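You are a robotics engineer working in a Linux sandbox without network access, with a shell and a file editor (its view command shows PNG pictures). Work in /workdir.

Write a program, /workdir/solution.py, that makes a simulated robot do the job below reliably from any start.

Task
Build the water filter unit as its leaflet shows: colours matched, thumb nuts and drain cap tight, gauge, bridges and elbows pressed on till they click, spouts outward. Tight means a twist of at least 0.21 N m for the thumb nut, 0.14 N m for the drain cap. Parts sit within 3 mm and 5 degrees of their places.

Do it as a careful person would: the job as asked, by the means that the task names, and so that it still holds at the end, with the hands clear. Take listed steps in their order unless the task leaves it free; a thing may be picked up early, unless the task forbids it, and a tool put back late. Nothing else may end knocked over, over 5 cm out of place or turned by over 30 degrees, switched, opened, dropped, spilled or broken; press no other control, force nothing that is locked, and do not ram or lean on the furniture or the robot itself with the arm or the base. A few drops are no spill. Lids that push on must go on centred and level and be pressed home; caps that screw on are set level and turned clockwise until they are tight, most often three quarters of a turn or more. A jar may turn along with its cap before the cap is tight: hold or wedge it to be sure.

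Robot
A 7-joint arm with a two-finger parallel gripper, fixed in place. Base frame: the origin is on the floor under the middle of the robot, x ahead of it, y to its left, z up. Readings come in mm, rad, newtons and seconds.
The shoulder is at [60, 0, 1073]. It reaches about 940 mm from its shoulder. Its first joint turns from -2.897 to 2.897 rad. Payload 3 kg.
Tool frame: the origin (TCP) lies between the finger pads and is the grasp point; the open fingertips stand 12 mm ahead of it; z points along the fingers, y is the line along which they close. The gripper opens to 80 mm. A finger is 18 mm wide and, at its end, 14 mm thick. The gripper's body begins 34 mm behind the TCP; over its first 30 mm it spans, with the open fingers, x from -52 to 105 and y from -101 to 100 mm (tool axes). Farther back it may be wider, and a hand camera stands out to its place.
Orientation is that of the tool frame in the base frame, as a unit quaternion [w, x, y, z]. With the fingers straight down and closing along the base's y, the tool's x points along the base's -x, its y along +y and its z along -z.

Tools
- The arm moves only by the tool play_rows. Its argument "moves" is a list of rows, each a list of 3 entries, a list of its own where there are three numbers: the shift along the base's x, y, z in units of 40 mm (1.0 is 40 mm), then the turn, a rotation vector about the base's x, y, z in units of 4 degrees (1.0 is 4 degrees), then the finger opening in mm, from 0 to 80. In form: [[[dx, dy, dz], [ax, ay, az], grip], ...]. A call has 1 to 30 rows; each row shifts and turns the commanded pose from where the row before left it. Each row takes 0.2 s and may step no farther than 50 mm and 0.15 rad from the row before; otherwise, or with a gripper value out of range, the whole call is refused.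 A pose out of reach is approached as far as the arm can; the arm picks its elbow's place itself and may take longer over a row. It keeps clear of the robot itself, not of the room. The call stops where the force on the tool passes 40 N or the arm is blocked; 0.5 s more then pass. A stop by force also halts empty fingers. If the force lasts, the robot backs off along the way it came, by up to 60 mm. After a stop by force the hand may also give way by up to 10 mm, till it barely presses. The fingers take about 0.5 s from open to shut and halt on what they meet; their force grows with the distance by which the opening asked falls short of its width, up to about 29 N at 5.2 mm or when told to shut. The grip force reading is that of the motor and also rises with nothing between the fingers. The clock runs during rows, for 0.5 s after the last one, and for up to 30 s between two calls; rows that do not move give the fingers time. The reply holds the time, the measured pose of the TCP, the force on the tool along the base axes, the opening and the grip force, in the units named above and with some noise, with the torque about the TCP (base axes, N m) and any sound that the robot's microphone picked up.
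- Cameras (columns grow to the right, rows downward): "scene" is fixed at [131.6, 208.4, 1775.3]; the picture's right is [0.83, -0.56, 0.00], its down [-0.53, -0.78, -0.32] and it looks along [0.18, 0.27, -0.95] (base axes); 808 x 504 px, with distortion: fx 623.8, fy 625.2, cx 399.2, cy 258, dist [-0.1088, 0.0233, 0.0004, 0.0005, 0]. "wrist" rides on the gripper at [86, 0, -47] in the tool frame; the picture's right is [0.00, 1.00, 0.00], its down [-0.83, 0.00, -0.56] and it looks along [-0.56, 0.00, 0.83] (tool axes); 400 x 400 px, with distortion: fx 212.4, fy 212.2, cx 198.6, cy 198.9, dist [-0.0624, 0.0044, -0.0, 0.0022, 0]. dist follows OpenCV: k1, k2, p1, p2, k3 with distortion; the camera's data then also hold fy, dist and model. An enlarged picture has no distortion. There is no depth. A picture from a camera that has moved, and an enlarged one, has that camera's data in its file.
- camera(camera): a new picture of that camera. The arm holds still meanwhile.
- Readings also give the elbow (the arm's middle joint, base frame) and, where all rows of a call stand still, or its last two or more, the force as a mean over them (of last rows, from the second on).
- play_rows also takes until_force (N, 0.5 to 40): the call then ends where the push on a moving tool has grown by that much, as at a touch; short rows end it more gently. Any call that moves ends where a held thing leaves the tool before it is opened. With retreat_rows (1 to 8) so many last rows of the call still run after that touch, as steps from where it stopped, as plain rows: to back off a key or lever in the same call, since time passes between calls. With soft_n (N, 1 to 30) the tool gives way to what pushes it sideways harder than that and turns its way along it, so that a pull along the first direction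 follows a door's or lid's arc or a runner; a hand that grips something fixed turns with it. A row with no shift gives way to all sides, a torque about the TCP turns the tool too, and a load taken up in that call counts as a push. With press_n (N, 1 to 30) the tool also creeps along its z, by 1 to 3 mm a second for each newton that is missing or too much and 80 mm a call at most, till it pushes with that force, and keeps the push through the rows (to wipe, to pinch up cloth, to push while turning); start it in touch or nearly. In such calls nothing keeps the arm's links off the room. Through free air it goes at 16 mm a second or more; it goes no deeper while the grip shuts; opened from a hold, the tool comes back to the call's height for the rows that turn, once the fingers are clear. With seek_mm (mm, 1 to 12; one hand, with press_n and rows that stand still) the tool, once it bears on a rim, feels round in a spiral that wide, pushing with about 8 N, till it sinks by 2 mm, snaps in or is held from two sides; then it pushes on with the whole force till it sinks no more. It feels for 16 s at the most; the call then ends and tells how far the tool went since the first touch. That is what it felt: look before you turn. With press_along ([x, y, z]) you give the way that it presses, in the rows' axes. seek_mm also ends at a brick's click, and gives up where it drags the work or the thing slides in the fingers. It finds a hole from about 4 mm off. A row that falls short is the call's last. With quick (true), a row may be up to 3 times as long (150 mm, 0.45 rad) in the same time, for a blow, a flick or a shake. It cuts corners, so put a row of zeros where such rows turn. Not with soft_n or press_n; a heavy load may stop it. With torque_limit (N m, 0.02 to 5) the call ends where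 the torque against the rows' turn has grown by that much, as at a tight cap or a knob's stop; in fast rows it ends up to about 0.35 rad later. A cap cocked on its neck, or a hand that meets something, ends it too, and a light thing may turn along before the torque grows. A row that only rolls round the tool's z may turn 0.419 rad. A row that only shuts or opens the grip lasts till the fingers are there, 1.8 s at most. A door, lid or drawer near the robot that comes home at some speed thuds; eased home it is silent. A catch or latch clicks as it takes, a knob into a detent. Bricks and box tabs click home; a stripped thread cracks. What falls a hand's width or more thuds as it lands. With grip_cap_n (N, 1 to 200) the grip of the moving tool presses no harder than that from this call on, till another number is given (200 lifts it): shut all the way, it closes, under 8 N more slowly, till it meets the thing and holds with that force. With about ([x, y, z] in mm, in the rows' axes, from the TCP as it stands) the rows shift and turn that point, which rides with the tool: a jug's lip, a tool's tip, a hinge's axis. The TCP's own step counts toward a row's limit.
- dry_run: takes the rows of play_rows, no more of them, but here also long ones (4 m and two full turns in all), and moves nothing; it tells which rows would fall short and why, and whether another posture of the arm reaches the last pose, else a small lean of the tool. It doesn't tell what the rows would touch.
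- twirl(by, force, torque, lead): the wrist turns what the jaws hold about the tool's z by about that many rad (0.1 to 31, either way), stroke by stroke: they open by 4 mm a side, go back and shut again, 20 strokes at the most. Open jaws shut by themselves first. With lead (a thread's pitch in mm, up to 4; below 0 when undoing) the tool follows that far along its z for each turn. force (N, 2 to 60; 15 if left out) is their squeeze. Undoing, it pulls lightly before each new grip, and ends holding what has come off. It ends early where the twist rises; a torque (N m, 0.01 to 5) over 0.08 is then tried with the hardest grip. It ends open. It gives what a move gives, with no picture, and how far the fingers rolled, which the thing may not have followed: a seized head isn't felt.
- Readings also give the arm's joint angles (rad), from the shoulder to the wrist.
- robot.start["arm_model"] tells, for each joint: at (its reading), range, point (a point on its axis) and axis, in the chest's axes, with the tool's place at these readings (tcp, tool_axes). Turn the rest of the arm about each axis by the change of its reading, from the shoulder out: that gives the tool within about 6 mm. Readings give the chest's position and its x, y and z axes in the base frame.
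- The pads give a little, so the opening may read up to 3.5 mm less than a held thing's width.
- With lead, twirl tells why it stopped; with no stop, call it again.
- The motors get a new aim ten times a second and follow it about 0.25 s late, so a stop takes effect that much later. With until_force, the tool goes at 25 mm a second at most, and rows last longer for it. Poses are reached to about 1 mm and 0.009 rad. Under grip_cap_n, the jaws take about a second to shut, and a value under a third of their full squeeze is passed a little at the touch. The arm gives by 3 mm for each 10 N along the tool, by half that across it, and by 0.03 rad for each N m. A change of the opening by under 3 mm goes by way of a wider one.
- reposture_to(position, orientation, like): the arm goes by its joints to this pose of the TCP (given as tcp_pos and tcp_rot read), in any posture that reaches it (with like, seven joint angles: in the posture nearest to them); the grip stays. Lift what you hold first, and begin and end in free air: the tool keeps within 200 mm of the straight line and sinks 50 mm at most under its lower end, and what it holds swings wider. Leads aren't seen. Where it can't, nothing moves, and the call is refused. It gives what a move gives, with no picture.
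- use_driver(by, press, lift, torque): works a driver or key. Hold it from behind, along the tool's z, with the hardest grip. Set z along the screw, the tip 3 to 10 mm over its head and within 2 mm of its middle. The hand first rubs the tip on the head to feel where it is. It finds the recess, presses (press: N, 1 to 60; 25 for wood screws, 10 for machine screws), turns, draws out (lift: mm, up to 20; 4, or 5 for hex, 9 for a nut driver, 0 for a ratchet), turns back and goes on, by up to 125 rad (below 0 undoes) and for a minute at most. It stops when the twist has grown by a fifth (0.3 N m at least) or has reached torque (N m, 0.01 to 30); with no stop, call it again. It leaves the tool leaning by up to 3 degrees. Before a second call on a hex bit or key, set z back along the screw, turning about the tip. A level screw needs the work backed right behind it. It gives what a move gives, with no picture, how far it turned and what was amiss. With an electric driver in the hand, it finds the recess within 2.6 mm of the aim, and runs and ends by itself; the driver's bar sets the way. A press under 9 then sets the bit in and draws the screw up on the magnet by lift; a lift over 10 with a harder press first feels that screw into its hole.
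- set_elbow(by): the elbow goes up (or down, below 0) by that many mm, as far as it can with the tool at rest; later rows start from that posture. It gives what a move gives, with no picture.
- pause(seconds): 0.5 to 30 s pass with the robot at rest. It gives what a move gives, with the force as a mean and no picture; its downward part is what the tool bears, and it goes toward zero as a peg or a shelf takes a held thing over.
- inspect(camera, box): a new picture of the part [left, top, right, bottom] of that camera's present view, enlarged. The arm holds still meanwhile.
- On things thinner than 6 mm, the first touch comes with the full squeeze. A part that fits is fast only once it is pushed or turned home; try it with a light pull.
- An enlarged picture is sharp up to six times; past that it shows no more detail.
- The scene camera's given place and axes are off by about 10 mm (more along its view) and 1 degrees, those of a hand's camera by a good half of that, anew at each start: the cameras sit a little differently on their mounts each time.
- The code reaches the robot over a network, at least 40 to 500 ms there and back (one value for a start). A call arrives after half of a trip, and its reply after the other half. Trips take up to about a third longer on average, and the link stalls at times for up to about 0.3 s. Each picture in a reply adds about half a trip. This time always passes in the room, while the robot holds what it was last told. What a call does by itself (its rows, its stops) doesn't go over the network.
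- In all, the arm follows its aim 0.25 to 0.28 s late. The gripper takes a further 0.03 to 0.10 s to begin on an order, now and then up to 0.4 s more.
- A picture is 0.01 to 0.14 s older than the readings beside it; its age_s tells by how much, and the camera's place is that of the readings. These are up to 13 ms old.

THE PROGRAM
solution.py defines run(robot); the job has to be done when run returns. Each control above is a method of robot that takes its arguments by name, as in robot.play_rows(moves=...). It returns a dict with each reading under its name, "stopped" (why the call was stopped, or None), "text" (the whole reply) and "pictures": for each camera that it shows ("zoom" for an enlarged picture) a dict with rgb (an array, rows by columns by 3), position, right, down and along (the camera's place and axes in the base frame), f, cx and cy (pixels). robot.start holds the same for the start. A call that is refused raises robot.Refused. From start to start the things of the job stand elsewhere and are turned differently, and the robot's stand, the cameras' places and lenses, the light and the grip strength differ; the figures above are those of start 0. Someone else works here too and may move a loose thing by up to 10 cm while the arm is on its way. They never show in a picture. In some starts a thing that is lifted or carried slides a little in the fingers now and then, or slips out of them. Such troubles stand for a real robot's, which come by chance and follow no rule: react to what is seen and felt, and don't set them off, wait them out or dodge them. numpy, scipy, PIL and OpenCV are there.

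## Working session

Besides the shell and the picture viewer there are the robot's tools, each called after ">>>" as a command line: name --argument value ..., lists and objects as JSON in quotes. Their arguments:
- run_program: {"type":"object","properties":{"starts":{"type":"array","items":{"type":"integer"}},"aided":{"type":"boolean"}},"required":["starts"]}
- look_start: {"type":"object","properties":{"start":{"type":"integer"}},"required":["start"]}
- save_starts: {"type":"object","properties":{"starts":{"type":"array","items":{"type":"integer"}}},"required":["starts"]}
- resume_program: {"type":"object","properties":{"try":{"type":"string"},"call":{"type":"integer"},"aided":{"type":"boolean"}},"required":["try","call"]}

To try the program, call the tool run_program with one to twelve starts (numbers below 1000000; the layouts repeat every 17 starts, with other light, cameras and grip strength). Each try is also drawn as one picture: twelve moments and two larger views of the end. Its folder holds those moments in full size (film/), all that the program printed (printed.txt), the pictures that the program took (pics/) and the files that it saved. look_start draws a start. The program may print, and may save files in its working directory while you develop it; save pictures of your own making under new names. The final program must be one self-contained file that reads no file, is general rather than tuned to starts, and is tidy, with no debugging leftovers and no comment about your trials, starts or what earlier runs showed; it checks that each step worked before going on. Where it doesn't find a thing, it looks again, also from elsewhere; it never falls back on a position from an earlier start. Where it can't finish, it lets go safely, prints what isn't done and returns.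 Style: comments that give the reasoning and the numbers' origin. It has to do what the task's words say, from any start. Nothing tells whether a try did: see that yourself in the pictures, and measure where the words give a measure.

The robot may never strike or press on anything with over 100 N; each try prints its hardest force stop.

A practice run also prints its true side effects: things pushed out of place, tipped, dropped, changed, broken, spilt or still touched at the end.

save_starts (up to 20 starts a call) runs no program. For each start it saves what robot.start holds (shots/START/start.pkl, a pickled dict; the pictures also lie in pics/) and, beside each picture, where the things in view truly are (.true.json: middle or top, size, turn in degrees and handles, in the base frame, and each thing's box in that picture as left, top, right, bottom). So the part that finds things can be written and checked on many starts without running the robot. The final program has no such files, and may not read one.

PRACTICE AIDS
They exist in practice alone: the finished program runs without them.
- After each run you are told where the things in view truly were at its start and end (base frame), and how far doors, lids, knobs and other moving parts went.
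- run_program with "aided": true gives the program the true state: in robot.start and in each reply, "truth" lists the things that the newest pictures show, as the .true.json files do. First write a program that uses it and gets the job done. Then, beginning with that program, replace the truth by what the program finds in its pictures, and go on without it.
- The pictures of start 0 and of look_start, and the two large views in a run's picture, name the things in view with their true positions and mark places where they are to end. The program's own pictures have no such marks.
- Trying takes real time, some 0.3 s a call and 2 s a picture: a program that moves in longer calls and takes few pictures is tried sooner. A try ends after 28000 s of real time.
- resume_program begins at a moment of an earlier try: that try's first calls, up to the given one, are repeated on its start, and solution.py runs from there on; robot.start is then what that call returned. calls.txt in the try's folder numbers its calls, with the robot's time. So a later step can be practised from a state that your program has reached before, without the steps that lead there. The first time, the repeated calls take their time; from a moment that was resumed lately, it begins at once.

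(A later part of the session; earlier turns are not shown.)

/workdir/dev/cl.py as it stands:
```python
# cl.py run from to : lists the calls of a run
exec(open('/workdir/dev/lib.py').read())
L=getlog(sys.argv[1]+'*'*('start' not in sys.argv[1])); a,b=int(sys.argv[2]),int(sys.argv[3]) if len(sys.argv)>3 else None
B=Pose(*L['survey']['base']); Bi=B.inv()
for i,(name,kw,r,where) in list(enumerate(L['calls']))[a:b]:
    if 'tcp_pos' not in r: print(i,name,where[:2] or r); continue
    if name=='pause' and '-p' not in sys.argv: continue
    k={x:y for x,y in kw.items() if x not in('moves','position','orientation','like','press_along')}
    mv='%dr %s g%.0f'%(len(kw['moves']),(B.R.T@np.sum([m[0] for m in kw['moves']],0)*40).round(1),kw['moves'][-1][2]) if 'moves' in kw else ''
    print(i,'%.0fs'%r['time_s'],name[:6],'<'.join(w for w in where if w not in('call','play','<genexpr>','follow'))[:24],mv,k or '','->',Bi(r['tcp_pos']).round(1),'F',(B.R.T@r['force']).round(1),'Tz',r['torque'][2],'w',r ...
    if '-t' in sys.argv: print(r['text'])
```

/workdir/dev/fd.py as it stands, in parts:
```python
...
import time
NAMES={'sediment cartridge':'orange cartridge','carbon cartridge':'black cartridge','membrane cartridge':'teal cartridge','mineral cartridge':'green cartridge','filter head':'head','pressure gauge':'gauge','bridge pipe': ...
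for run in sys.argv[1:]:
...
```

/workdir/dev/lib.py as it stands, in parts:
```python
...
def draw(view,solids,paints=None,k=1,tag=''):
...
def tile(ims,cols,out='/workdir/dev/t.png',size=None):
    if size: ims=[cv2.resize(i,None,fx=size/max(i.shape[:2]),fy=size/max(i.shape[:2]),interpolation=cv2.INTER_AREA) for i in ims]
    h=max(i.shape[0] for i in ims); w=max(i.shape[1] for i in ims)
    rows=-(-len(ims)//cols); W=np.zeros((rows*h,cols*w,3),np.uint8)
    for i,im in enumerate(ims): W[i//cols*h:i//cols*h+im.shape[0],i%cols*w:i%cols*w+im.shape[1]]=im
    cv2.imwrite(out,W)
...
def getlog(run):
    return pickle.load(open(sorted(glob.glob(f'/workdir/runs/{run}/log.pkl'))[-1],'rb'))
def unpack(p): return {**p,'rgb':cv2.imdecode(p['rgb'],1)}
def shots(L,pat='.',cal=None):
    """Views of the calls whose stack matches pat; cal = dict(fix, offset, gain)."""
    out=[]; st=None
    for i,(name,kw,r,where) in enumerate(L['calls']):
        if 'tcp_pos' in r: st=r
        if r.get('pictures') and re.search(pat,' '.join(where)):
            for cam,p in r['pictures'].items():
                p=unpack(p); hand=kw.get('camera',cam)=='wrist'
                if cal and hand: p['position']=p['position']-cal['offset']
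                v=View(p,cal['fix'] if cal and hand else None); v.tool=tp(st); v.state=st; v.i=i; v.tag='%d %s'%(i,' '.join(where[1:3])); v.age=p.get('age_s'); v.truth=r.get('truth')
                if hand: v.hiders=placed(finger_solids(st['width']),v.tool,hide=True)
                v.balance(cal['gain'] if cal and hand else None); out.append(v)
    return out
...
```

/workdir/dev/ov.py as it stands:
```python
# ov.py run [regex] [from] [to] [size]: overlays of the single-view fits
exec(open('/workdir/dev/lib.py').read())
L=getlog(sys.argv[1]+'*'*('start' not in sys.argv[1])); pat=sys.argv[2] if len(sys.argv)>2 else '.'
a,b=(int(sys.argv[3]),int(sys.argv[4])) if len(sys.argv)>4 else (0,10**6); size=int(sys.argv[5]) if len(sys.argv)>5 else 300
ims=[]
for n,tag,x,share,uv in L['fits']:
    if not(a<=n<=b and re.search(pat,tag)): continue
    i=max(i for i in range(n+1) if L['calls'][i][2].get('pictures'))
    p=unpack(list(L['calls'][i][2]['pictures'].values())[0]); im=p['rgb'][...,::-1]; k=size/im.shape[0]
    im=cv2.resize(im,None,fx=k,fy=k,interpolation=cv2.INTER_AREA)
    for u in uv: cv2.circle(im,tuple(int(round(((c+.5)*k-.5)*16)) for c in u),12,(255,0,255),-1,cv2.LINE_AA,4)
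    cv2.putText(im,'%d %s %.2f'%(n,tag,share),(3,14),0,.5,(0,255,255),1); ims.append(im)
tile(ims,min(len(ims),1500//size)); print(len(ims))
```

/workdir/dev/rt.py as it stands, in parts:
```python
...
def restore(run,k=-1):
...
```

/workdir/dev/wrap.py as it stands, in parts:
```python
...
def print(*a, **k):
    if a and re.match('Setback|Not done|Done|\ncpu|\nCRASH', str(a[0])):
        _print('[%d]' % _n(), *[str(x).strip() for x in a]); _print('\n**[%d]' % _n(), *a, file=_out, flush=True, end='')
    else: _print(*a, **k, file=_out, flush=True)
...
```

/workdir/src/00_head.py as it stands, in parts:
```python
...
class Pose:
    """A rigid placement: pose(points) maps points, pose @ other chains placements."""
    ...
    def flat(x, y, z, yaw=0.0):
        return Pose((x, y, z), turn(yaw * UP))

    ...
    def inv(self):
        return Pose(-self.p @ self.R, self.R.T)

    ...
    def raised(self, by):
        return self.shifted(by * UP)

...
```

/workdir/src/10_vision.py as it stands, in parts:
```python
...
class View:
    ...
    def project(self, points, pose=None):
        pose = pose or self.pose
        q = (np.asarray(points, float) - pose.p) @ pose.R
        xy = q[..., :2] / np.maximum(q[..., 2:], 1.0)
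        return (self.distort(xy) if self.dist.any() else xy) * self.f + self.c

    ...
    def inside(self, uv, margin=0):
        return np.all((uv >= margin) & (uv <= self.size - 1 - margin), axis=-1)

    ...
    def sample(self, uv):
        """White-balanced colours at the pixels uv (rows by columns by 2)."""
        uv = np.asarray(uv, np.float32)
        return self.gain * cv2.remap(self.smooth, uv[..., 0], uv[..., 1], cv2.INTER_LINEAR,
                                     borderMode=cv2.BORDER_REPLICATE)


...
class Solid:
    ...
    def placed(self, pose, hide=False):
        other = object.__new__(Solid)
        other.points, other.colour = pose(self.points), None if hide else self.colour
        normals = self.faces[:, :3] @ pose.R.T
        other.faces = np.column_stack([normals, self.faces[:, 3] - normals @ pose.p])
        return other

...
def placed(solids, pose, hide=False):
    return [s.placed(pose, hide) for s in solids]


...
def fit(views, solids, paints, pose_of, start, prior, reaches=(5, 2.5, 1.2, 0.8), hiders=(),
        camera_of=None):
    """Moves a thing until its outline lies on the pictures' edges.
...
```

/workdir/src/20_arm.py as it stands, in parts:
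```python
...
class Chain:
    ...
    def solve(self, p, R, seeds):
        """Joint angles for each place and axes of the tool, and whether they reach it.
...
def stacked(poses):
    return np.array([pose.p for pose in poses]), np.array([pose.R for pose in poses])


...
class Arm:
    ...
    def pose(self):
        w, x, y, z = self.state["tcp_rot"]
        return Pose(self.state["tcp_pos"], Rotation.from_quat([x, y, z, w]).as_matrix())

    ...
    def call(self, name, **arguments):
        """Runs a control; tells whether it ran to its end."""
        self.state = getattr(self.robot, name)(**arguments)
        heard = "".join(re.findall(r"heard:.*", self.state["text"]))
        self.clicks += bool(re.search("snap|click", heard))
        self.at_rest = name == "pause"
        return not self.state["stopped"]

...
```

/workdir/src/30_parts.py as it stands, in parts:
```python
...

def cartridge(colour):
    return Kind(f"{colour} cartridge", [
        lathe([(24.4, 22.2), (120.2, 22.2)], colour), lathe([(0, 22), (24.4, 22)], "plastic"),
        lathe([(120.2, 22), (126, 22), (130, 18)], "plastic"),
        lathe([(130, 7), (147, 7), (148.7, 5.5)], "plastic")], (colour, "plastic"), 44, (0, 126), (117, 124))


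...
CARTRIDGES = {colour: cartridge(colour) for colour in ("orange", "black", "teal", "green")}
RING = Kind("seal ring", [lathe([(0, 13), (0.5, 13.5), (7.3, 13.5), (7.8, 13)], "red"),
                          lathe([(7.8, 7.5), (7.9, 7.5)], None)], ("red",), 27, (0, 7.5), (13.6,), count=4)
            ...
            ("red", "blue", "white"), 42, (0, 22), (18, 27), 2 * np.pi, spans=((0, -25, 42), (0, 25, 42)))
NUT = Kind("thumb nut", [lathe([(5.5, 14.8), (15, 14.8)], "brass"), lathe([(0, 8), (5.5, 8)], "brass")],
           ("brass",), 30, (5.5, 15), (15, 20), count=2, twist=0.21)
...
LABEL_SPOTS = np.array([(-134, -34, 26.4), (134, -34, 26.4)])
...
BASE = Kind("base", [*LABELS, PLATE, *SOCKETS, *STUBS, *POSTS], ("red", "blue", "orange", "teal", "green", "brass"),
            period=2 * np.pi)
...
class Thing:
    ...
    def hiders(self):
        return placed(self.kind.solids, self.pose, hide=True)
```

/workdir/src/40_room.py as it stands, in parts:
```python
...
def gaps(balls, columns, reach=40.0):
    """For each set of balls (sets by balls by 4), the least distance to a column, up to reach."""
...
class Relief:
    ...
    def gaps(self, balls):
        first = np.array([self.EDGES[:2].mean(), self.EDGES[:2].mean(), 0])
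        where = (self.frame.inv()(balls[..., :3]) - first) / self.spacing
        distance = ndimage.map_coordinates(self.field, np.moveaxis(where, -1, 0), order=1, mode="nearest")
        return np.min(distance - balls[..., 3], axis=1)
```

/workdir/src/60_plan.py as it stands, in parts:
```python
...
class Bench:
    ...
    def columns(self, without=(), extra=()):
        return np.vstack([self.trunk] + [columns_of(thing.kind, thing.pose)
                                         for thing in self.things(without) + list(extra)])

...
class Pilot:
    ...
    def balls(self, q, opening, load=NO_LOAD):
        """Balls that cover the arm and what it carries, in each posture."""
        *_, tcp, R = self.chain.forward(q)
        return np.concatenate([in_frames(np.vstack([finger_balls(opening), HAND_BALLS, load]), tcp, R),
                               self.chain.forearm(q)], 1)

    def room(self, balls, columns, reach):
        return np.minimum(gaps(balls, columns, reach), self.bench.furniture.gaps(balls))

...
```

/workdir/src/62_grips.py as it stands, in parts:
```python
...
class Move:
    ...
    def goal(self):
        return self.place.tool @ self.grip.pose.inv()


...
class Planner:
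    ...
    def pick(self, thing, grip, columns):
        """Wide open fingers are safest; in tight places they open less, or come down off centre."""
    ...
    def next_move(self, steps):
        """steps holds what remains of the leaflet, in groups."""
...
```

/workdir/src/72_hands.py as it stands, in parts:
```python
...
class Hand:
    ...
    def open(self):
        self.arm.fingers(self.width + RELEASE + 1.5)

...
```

```bash
cd /workdir && export OMP_NUM_THREADS=1; cat > dev/pv2.py <<'E'
# pv2.py size run:call ... : shows the pictures of these calls
exec(open('/workdir/dev/lib.py').read())
ims=[]; logs={}
for a in sys.argv[2:]:
    run,ns=a.split(':'); L=logs.get(run) or logs.setdefault(run,getlog(run))
    for n in ns.split(','):
        i=max(i for i in range(int(n)+1) if L['calls'][i][2].get('pictures'))
        im=unpack(list(L['calls'][i][2]['pictures'].values())[0])['rgb'][...,::-1].copy()
        k=int(sys.argv[1])/im.shape[0]; im=cv2.resize(im,None,fx=k,fy=k,interpolation=cv2.INTER_AREA)
        cv2.putText(im,'%s %d'%(run[4:],i),(3,14),0,.5,(0,255,255),1); ims.append(im)
tile(ims,min(len(ims),1500//int(sys.argv[1])))
E
python3 dev/pv2.py 370 024_start5:356 024_start8:305 024_start7:165,177; python3 dev/cl.py 024_start5 357 358 -t;  python3 dev/cl.py 024_start8 306 307 -t; python3 dev/cl.py 024_start7 166 167 -t
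```

```text
357 640s play_r lower<grasp<slide<carry_ 11r [   0.1    0.1 -144.2] g71 {'until_force': 3.5} -> [-26.5  25.6  98.7] F [ 0.5 -0.   0.9] Tz -0.04 w 71.1 stopped in row 8: the force on the tool 
time_s: 639.6
tcp_pos: [239.1, 650.2, 838.4]
tcp_rot: [-0.001, -0.033, 0.999, 0.0]
force: [0.5, 0.0, 0.9]
torque: [0.05, 0.01, -0.04]
width: 71.1
grasp_force: 0.1
joint angles: [1.285, 0.679, 0.019, 1.705, -0.014, 0.759, 1.243]
elbow: [132.4, 252.5, 1268.8]
joints allow a turn about the tool's z of: [1.222, -5.411]
chest position: [0.2, 0.1, 1072.9]
chest axes: [[1.0, 0.0, 0.0], [0.0, 1.0, 0.0], [0.0, 0.0, 1.0]]
stopped in row 8: the force on the tool changed by as much as was asked; the commanded pose now lies on the row's line, as far along as the tool got
306 648s play_r lower<grasp<slide<carry_ 11r [  -0.1    0.5 -144.2] g71 {'until_force': 3.5} -> [-32.1  31.5 132.2] F [-0.6 -0.2  0.7] Tz -0.02 w 71.7 stopped in row 6: the force on the tool 
time_s: 648.0
tcp_pos: [245.4, 605.8, 872.5]
tcp_rot: [-0.003, -0.002, 1.0, 0.001]
force: [-0.6, -0.2, 0.7]
torque: [0.03, 0.02, -0.02]
width: 71.7
grasp_force: 0.0
joint angles: [1.311, 0.511, -0.04, 1.894, 0.04, 0.738, 1.241]
elbow: [120.5, 216.9, 1308.1]
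joints allow a turn about the tool's z of: [1.396, -5.411]
chest position: [0.1, -0.1, 1073.0]
chest axes: [[1.0, 0.0, 0.0], [0.0, 1.0, 0.0001], [0.0, -0.0001, 1.0]]
stopped in row 6: the force on the tool changed by as much as was asked; the commanded pose now lies on the row's line, as far along as the tool got
166 304s play_r lower<set_down<carry_out 13r [  -0.1   -1.9 -168.5] g0 {'until_force': 3.5} -> [-196.9  -79.3   30.6] F [-0.2 -0.7  0.8] Tz -0.02 w 15.7 stopped in row 13: the force on the tool
time_s: 303.6
tcp_pos: [169.9, 520.6, 770.7]
tcp_rot: [0.003, 0.926, -0.378, -0.002]
force: [-0.6, -0.4, 0.8]
torque: [-0.01, 0.06, -0.02]
width: 15.7
grasp_force: 36.5
joint angles: [1.375, 0.52, -0.01, 2.25, 0.028, 0.377, -1.026]
elbow: [103.3, 222.4, 1304.1]
joints allow a turn about the tool's z of: [3.84, -3.316]
chest position: [-0.2, -0.0, 1073.1]
chest axes: [[1.0, 0.0, 0.0], [0.0, 1.0, 0.0], [0.0, 0.0, 1.0]]
stopped in row 13: the force on the tool changed by as much as was asked; the commanded pose now lies on the row's line, as far along as the tool got
```

View /workdir/dev/t.png

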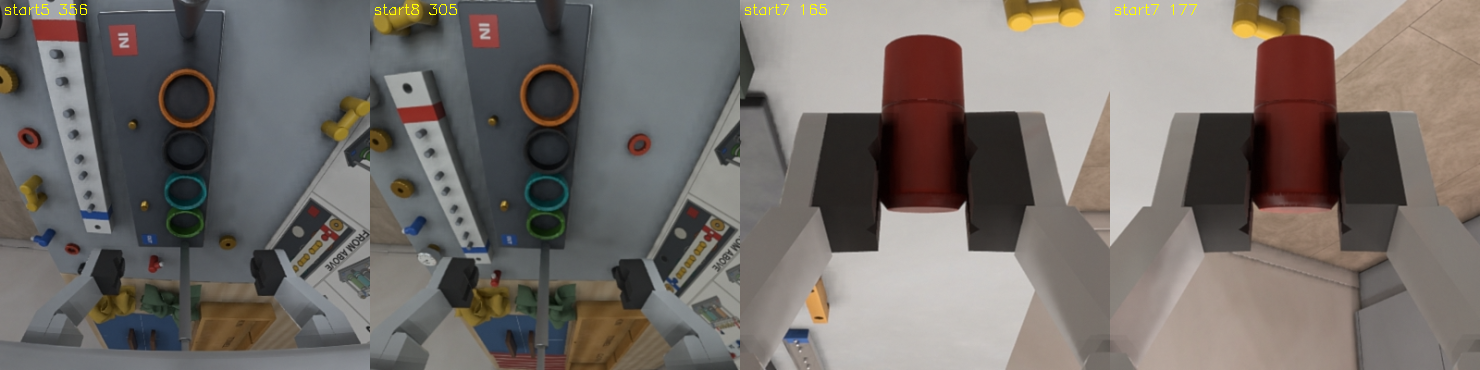

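```bash
cd /workdir && export OMP_NUM_THREADS=1; cat > dev/tr.py <<'E'
# tr.py run call... : truth at these calls against what the program believed (last mark), in the base frame
exec(open('/workdir/dev/lib.py').read())
L=getlog(sys.argv[1]); M=L['marks']
for n in map(int,sys.argv[2:]):
    D=[m for m in M if m['call']<=n][-1]; Bi=Pose(*D['base'][1:]).inv(); T={}
    for c in L['calls'][max(0,n-60):n+1]:
        for t in c[2].get('truth') or []:
            for k in [k for k,o in T.items() if o['name']==t['name'] and (np.linalg.norm(np.subtract(o['centre'],t['centre']))<15 or t['name'] not in('seal ring','thumb nut','bridge pipe'))]: del T[k]
            T[len(T)+np.random.rand()]=t
    print(n,'TRUE',' '.join('%s%s%s'%(t['name'].replace(' cartridge','C').split()[-1][:7],Bi(t['centre']).round().astype(int).tolist(),'t%d'%t['tilt'] if t['tilt'] else '') for t in sorted(T.values(),key=lambda t:t['name'])).replace(', ',','))
    print(D['call'],'KNOWN',' '.join('%s%s'%(k.replace(' cartridge','C').split()[-1][:7],Bi(p).round().astype(int).tolist()) for k,p,R in sorted(D['loose'],key=lambda t:t[0])).replace(', ',','))
E
python3 dev/tr.py 024_start7 165 200 351 383; python3 dev/tr.py 024_start0 630;  python3 dev/tr.py 024_start4 481; python3 dev/pv2.py 370 024_start7:351,383 024_start0:630 024_start4:481
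```

```text
165 TRUE pipe[-334,-167,15] pipe[-152,-172,15] carbonC[-30,117,74] cap[136,-201,9] base[0,0,101] head[77,-139,17] membran[280,232,74] mineral[-242,153,74] gauge[243,-47,14] ring[49,-198,4] ring[-263,-79,4] ring[-138,126,4] ring[-141,-110,4] sedimen[278,116,74] nut[100,114,18] nut[-285,1,218] nut[-284,-1,182]t1 nut[-285,0,8] nut[178,126,8]
142 KNOWN blackC[-30,118,0] elbow[201,76,0] bridge[-236,-162,0] bridge[-152,-172,0] bridge[-334,-167,0] cap[138,-199,0] gauge[244,-47,0] greenC[-243,154,0] head[78,-138,0] orangeC[278,117,0] elbow[203,14,0] ring[50,-197,0] ring[-136,126,0] ring[-140,-109,0] ring[-262,-78,0] tealC[280,233,0] nut[178,127,0] nut[-285,0,0]
200 TRUE pipe[-335,-167,15] pipe[-152,-172,15] carbonC[-30,117,74] cap[136,-201,9] base[-1,0,101] head[76,-138,17] membran[280,232,74] mineral[-242,153,74] gauge[243,-47,14] ring[48,-198,4] ring[-264,-79,4] ring[-138,126,4] ring[-142,-110,4] sedimen[278,116,74] nut[-285,0,8] nut[177,126,8]
186 KNOWN blackC[-30,118,0] elbow[201,76,0] bridge[-237,-162,0] bridge[-152,-172,0] bridge[-334,-167,0] cap[137,-199,0] gauge[243,-47,0] greenC[-243,154,0] head[78,-137,0] orangeC[278,117,0] ring[50,-196,0] ring[-137,126,0] ring[-140,-109,0] ring[-262,-78,0] tealC[280,233,0] nut[178,127,0] nut[-285,0,0]
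351 TRUE pipe[-337,-151,15] pipe[-155,-160,15] carbonC[45,129,74] cap[133,-192,9] base[0,0,101] head[75,-129,17] membran[283,239,74] mineral[179,135,74] gauge[242,-40,14] ring[46,-189,4] ring[-265,-65,4] ring[-136,138,4] ring[-143,-98,4] sedimen[-254,89,74] nut[-285,14,8] nut[-316,-92,8]
345 KNOWN blackC[46,129,0] elbow[256,97,0] bridge[-239,-148,0] bridge[-155,-159,0] bridge[-336,-152,0] cap[135,-191,0] gauge[243,-40,0] greenC[180,135,0] head[76,-128,0] orangeC[-253,88,0] elbow[-211,-99,0] ring[47,-187,0] ring[-135,138,0] ring[-142,-97,0] ring[-263,-64,0] tealC[283,240,0] nut[-285,14,0] nut[-317,-90,0]
383 TRUE pipe[-337,-152,15] pipe[-154,-160,15] carbonC[45,129,74] cap[133,-192,9] base[0,0,101] head[75,-129,17] membran[284,239,74] mineral[179,135,74] gauge[242,-40,14] ring[46,-189,4] ring[-265,-65,4] ring[-136,138,4] ring[-143,-98,4] sedimen[-254,89,74] nut[-285,14,8] nut[-316,-92,8]
358 KNOWN elbow[257,97,0] bridge[-239,-148,0] bridge[-154,-159,0] bridge[-336,-152,0] cap[135,-191,0] gauge[243,-40,0] greenC[180,135,0] head[76,-128,0] orangeC[-253,88,0] elbow[-211,-99,0] ring[47,-187,0] ring[-135,138,0] ring[-142,-97,0] ring[-263,-64,0] tealC[284,239,0] nut[-317,-90,0]
630 TRUE pipe[-227,-226,15] pipe[-20,88,15] carbonC[-27,24,100] cap[59,-33,35] base[0,0,101] head[-34,-116,17] membran[28,25,100] mineral[84,24,100] gauge[-58,-33,40] ring[-105,24,234]t2 ring[-84,24,234] ring[-84,25,207] ring[-86,22,184] ring[-215,4,241]t1 ring[-214,6,179] ring[89,168,4] ring[-215,6,4] ring[-177,133,4] ring[-84,25,160] sedimen[-84,25,100] nut[-256,60,8] nut[243,-80,8]
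624 KNOWN elbow[173,-209,0] bridge[-226,-227,0] bridge[-20,88,0] bridge[181,-102,0] head[-33,-115,0] elbow[104,-201,0] ring[-177,132,0] ring[89,167,0] ring[-215,6,0] nut[244,-79,0] nut[-256,60,0]
481 TRUE pipe[-271,-15,15] pipe[94,-208,15] carbonC[-331,-161,74] cap[58,-33,35] base[0,0,101] head[6,-136,17] membran[29,25,100] mineral[-330,-75,74] gauge[-58,-34,40] ring[-207,16,4] ring[-337,-1,4] ring[-96,-209,4] ring[-206,-49,4] sedimen[-255,-120,74] nut[157,-220,8] nut[30,-209,8]
475 KNOWN blackC[-332,-161,0] elbow[-270,30,0] bridge[94,-208,0] bridge[-184,-182,0] bridge[-271,-15,0] greenC[-330,-75,0] head[7,-136,0] orangeC[-256,-119,0] elbow[221,-126,0] ring[-97,-208,0] ring[-207,15,0] ring[-205,-48,0] ring[-336,0,0] nut[157,-219,0] nut[30,-209,0]
```

View /workdir/dev/t.png

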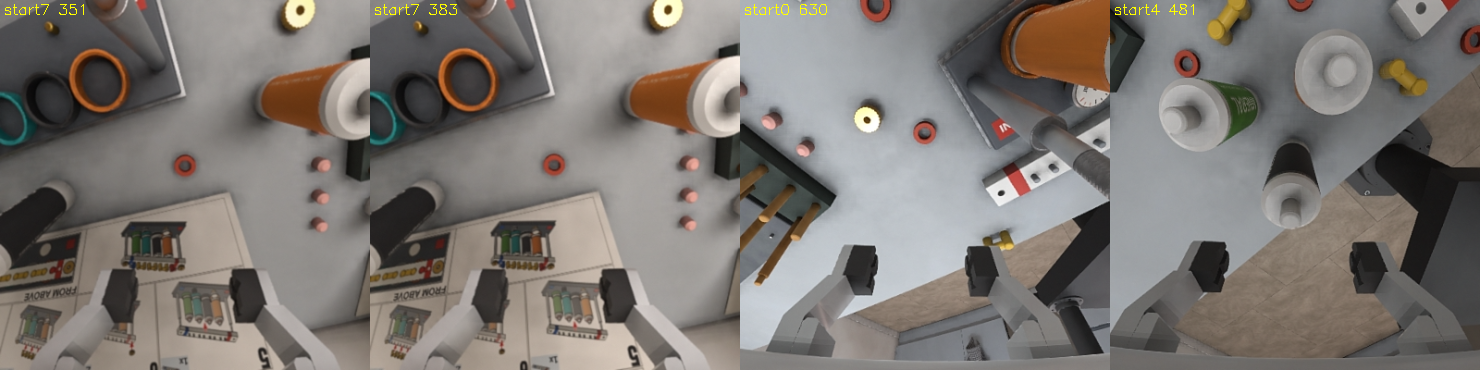

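```bash
cd /workdir && export OMP_NUM_THREADS=1; python3 dev/ov.py 024_start7 'hold|pin' 150 170 370; cp dev/t.png dev/t1.png; python3 dev/ov.py 024_start9 'hold|pin' 1180 1320 300
```

```text
3
10
```

View /workdir/dev/t1.png

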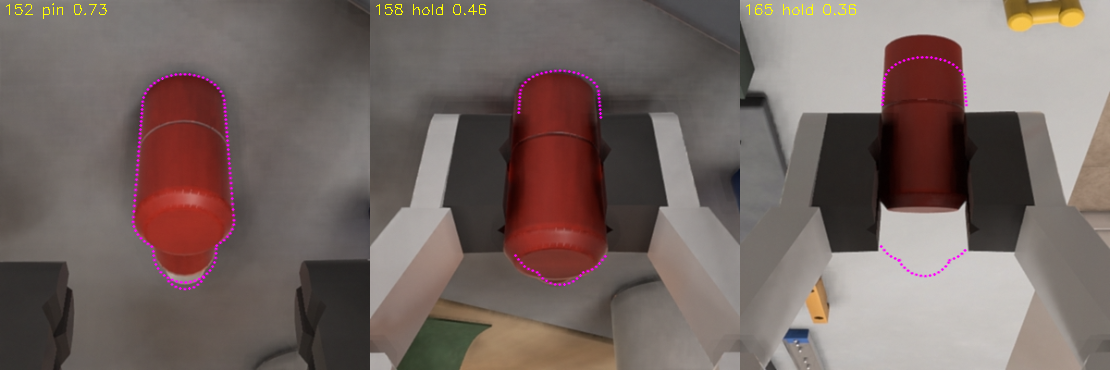

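View /workdir/dev/t.png

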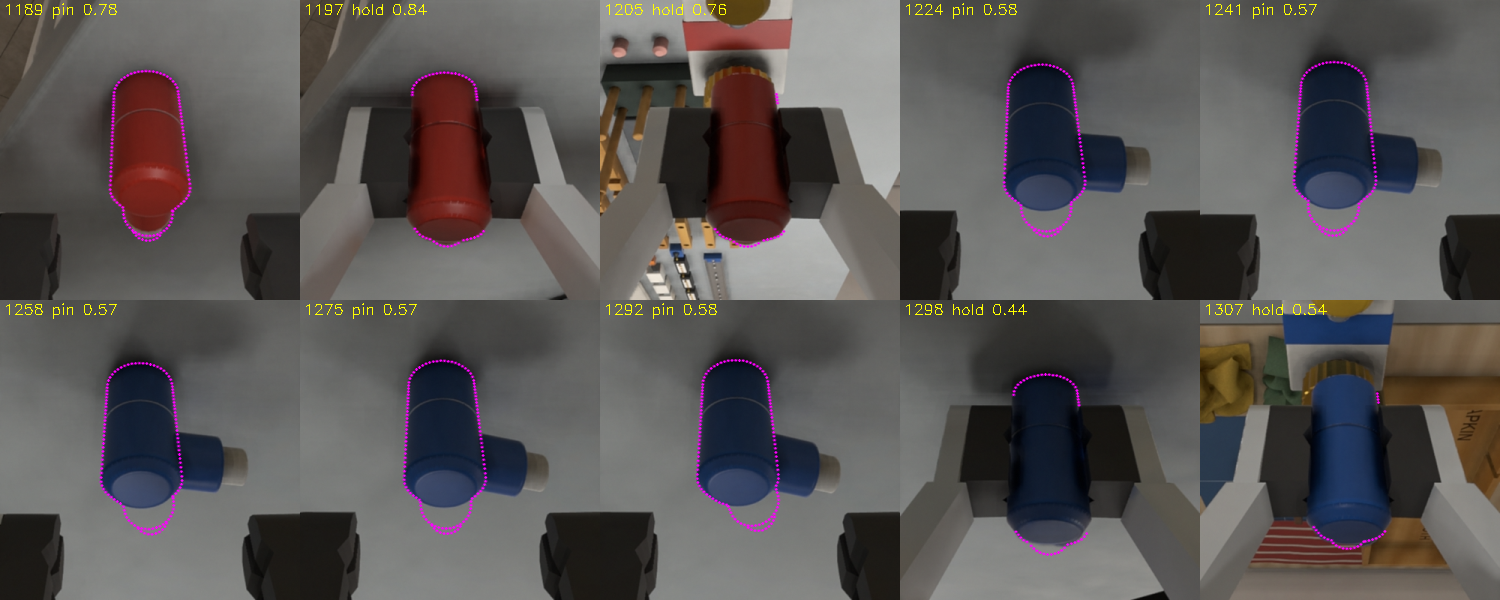

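```bash
cd /workdir && export OMP_NUM_THREADS=1; python3 dev/pv2.py 250 024_start8:310,311,312 024_start9:1177,1178,1179; cat > /tmp/a.py <<'E'
exec(open('/workdir/dev/rt.py').read().split("if __name__")[0])
D,b,P,steps=restore('024_start5',-1); L=getlog('024_start5'); print(D['call'],'holds' in L)
m=P.next_move(steps); pi=P.pilot
print(m.thing.kind.name,m.pick.tool.p,m.pick.q,m.place.q)
pi.arm.state=[c[2] for c in L['calls'][:652] if 'tcp_pos' in c[2]][-1]; b.loose.remove(m.thing)
start=pi.arm.pose; goal=m.place.tool.raised(46); columns=b.columns(); print(start.p,pi.arm.q,goal.p)
c=m.grip.pose.inv()(m.thing.kind.corners); load=np.append(c,np.full((len(c),1),2),1)
for h in np.arange(160,520,30):
    tops=[Pose((*p.p[:2],b.level+h),p.R) for p in (start,goal)]
    ends,reached=pi.chain.solve(*stacked(tops),[pi.arm.q,m.place.q])
    path=np.linspace(*ends,40); balls=pi.balls(path,44,load)
    print(h,reached,gaps(balls,columns,40).min(),b.furniture.gaps(balls).min(),pi.room(balls,columns,40)[[0,-1]],(balls[...,2]-balls[...,3]).min()-b.level,ends[0])
E
python3 /tmp/a.py
```

```text
634 True
green cartridge [ 10.28 796.99 863.73] [ 1.63  1.15  0.    0.78 -0.    1.21 -0.98] [ 1.16  0.72  0.    1.48 -0.    0.94 -1.53]
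[ 10.1 796.2 872.7] [ 1.61  1.13  0.05  0.8  -0.04  1.22 -0.97] [349.5  656.04 935.73]
160 [ True  True] -7.9016113 41.05760192871094 [40.   -6.62] 33.955052195830945 [ 1.61  1.09  0.05  0.79 -0.04  1.26 -0.97]
190 [ True  True] -7.502203 60.94891357421875 [40.    9.16] 63.93418195764241 [ 1.61  1.07  0.05  0.75 -0.04  1.32 -0.97]
220 [ True  True] -6.922165 86.70569610595703 [40.    9.16] 93.94442176557959 [ 1.61  1.07  0.05  0.67 -0.04  1.4  -0.97]
250 [False  True] -7.2596817 90.64249420166016 [40.    9.36] 97.78374461936767 [ 1.62  1.12  0.05  0.55 -0.04  1.52 -0.98]
280 [False  True] -9.238892 78.34705352783203 [40.    9.56] 83.32387920517749 [ 1.62  1.13  0.05  0.55 -0.04  1.61 -0.98]
310 [False  True] 13.847799 144.92971801757812 [40.   26.82] 184.0000000000001 [ 1.62  0.95  0.05  0.62 -0.04  1.59 -0.98]
340 [False  True] 13.196914 93.92596435546875 [40.  32.6] 92.94047124204735 [ 1.63  1.11  0.05  0.55 -0.04  1.82 -0.98]
370 [False  True] -30.033829 15.052017211914062 [10.82 40.  ] -46.19291302883198 [ 1.65  1.51  0.05  0.55 -0.07  2.53 -1.02]
400 [False  True] -43.631554 -19.067340850830078 [-13.58  40.  ] -46.95639460869563 [ 1.78  1.63  0.05  0.55 -0.75  3.02 -1.75]
430 [False  True] -39.04464 -27.843204498291016 [-23.13  40.  ] -35.68550925752652 [ 1.84  1.63  0.05  0.55 -1.39  3.02 -2.43]
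460 [False  True] -37.60671 -26.457714080810547 [-21.58  40.  ] -37.06245461213712 [ 1.84  1.63  0.05  0.55 -1.74  3.02 -2.78]
490 [False False] -30.798517 -26.693592071533203 [-25.58  40.  ] -33.25865355505039 [ 1.84  1.63  0.05  0.55 -1.99  3.02 -3.02]
```

View /workdir/dev/t.png

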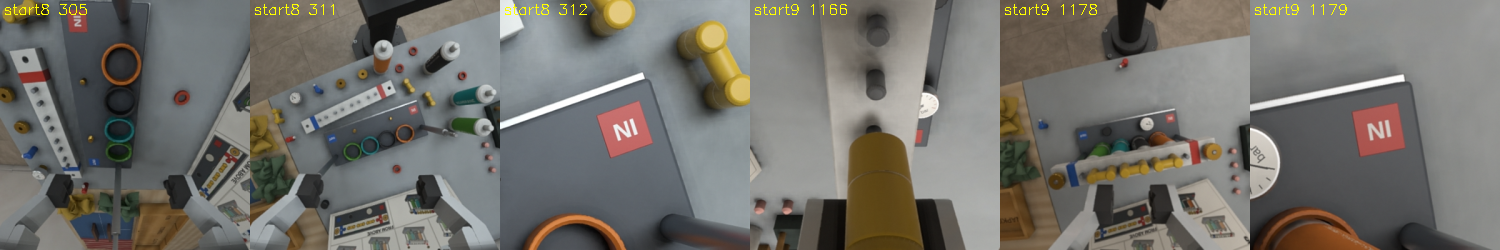

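```bash
cd /workdir && export OMP_NUM_THREADS=1; cat > /tmp/a.py <<'E'
exec(open('/workdir/dev/rt.py').read().split("if __name__")[0])
ims=[]
for run,n in (('024_start8',312),('024_start9',1179)):
    L=getlog(run); k=max(i for i,m in enumerate(L['marks']) if m['call']<n); D,b,P,steps=restore(run,k)
    L['calls']=[(a,kw,{**r,'pictures':r.get('pictures') if n<=i<=n+1 else None},w) for i,(a,kw,r,w) in enumerate(L['calls'])]
    V=shots(L,'.',L['survey']); base=b.base.pose
    x,share=fit(V,BASE.solids,('red','blue'),lambda x: base@Pose.flat(*x[:2],0,x[2]),np.zeros(3),np.array([5,5,.04]),(5,3,1.5,1),b.hiders([b.base])); print(x,share)
    for v in V:
        ims.append(draw(v,placed(BASE.solids,base@Pose.flat(*x[:2],0,x[2])),('red','blue')))
        for s in LABEL_SPOTS:
            uv=v.project(base(s+[[9,9,0],[16,16,0]]))
            if v.inside(uv).all(): c=v.sample(uv[None]); print(c,cv2.cvtColor(c/255,cv2.COLOR_RGB2HSV))
tile(ims,4,size=370)
E
python3 /tmp/a.py
```

```text
[-0.73  0.64  0.  ] 0.631578947368421
[[[199.2  101.09  97.1 ]
  [102.57 104.34 109.41]]] [[[  2.35   0.51   0.78]
  [224.54   0.06   0.43]]]
[[[68.8  71.57 76.06]
  [66.99 69.47 74.49]]] [[[217.15   0.1    0.3 ]
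  [220.16   0.1    0.29]]]
[ 0.16  0.12 -0.  ] 0.9264705882352942
[[[163.84  82.95  80.36]
  [ 81.67  84.2   90.72]]] [[[  1.86   0.51   0.64]
  [223.23   0.1    0.36]]]
[[[ 34.19  67.83 127.81]
  [ 60.64  65.29  69.84]]] [[[218.44   0.73   0.5 ]
  [209.71   0.13   0.27]]]
```

View /workdir/dev/t.png

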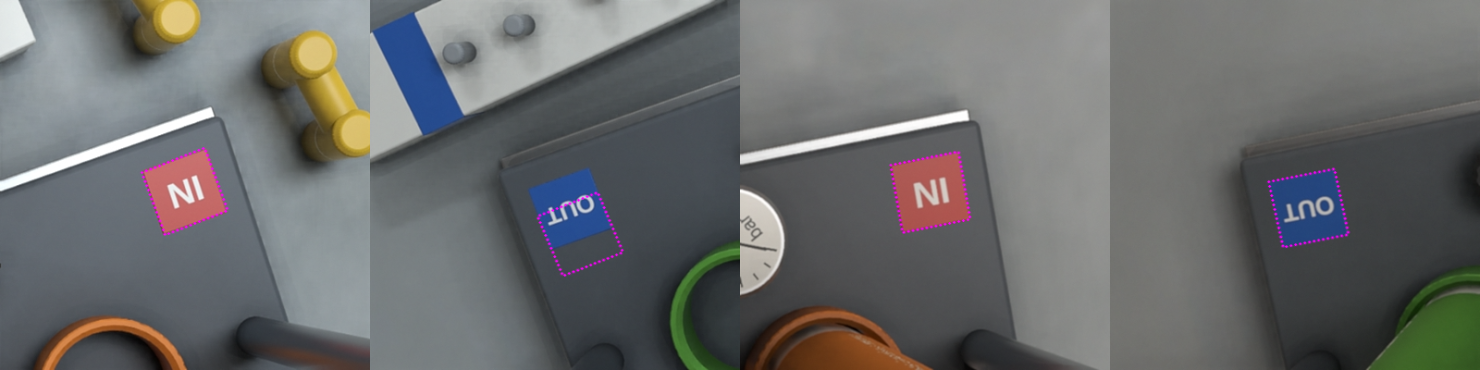

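```bash
cd /workdir && export OMP_NUM_THREADS=1; cat > /tmp/a.py <<'E'
exec(open('/workdir/dev/lib.py').read())
ims=[]
for run,a,b in (('024_start0',218,245),('024_start6',226,250),('024_start2',427,460),('024_start0',250,280)):
    L=getlog(run)
    for n,tag,x,share,uv in L['fits']:
        if not(a<=n<=b and tag in('pin','hold')): continue
        p=unpack(list(L['calls'][n][2]['pictures'].values())[0]); im=p['rgb'][...,::-1]; k=300/im.shape[0]
        im=cv2.resize(im,None,fx=k,fy=k,interpolation=cv2.INTER_AREA)
        for u in uv[::2]: cv2.circle(im,tuple(int(round(((c+.5)*k-.5)*16)) for c in u),10,(255,0,255),-1,cv2.LINE_AA,4)
        cv2.putText(im,'%d %s %.2f'%(n,tag,share),(3,14),0,.5,(0,255,255),1); ims.append(im)
tile(ims,5)
E
python3 /tmp/a.py
```

```text
(no output)
```

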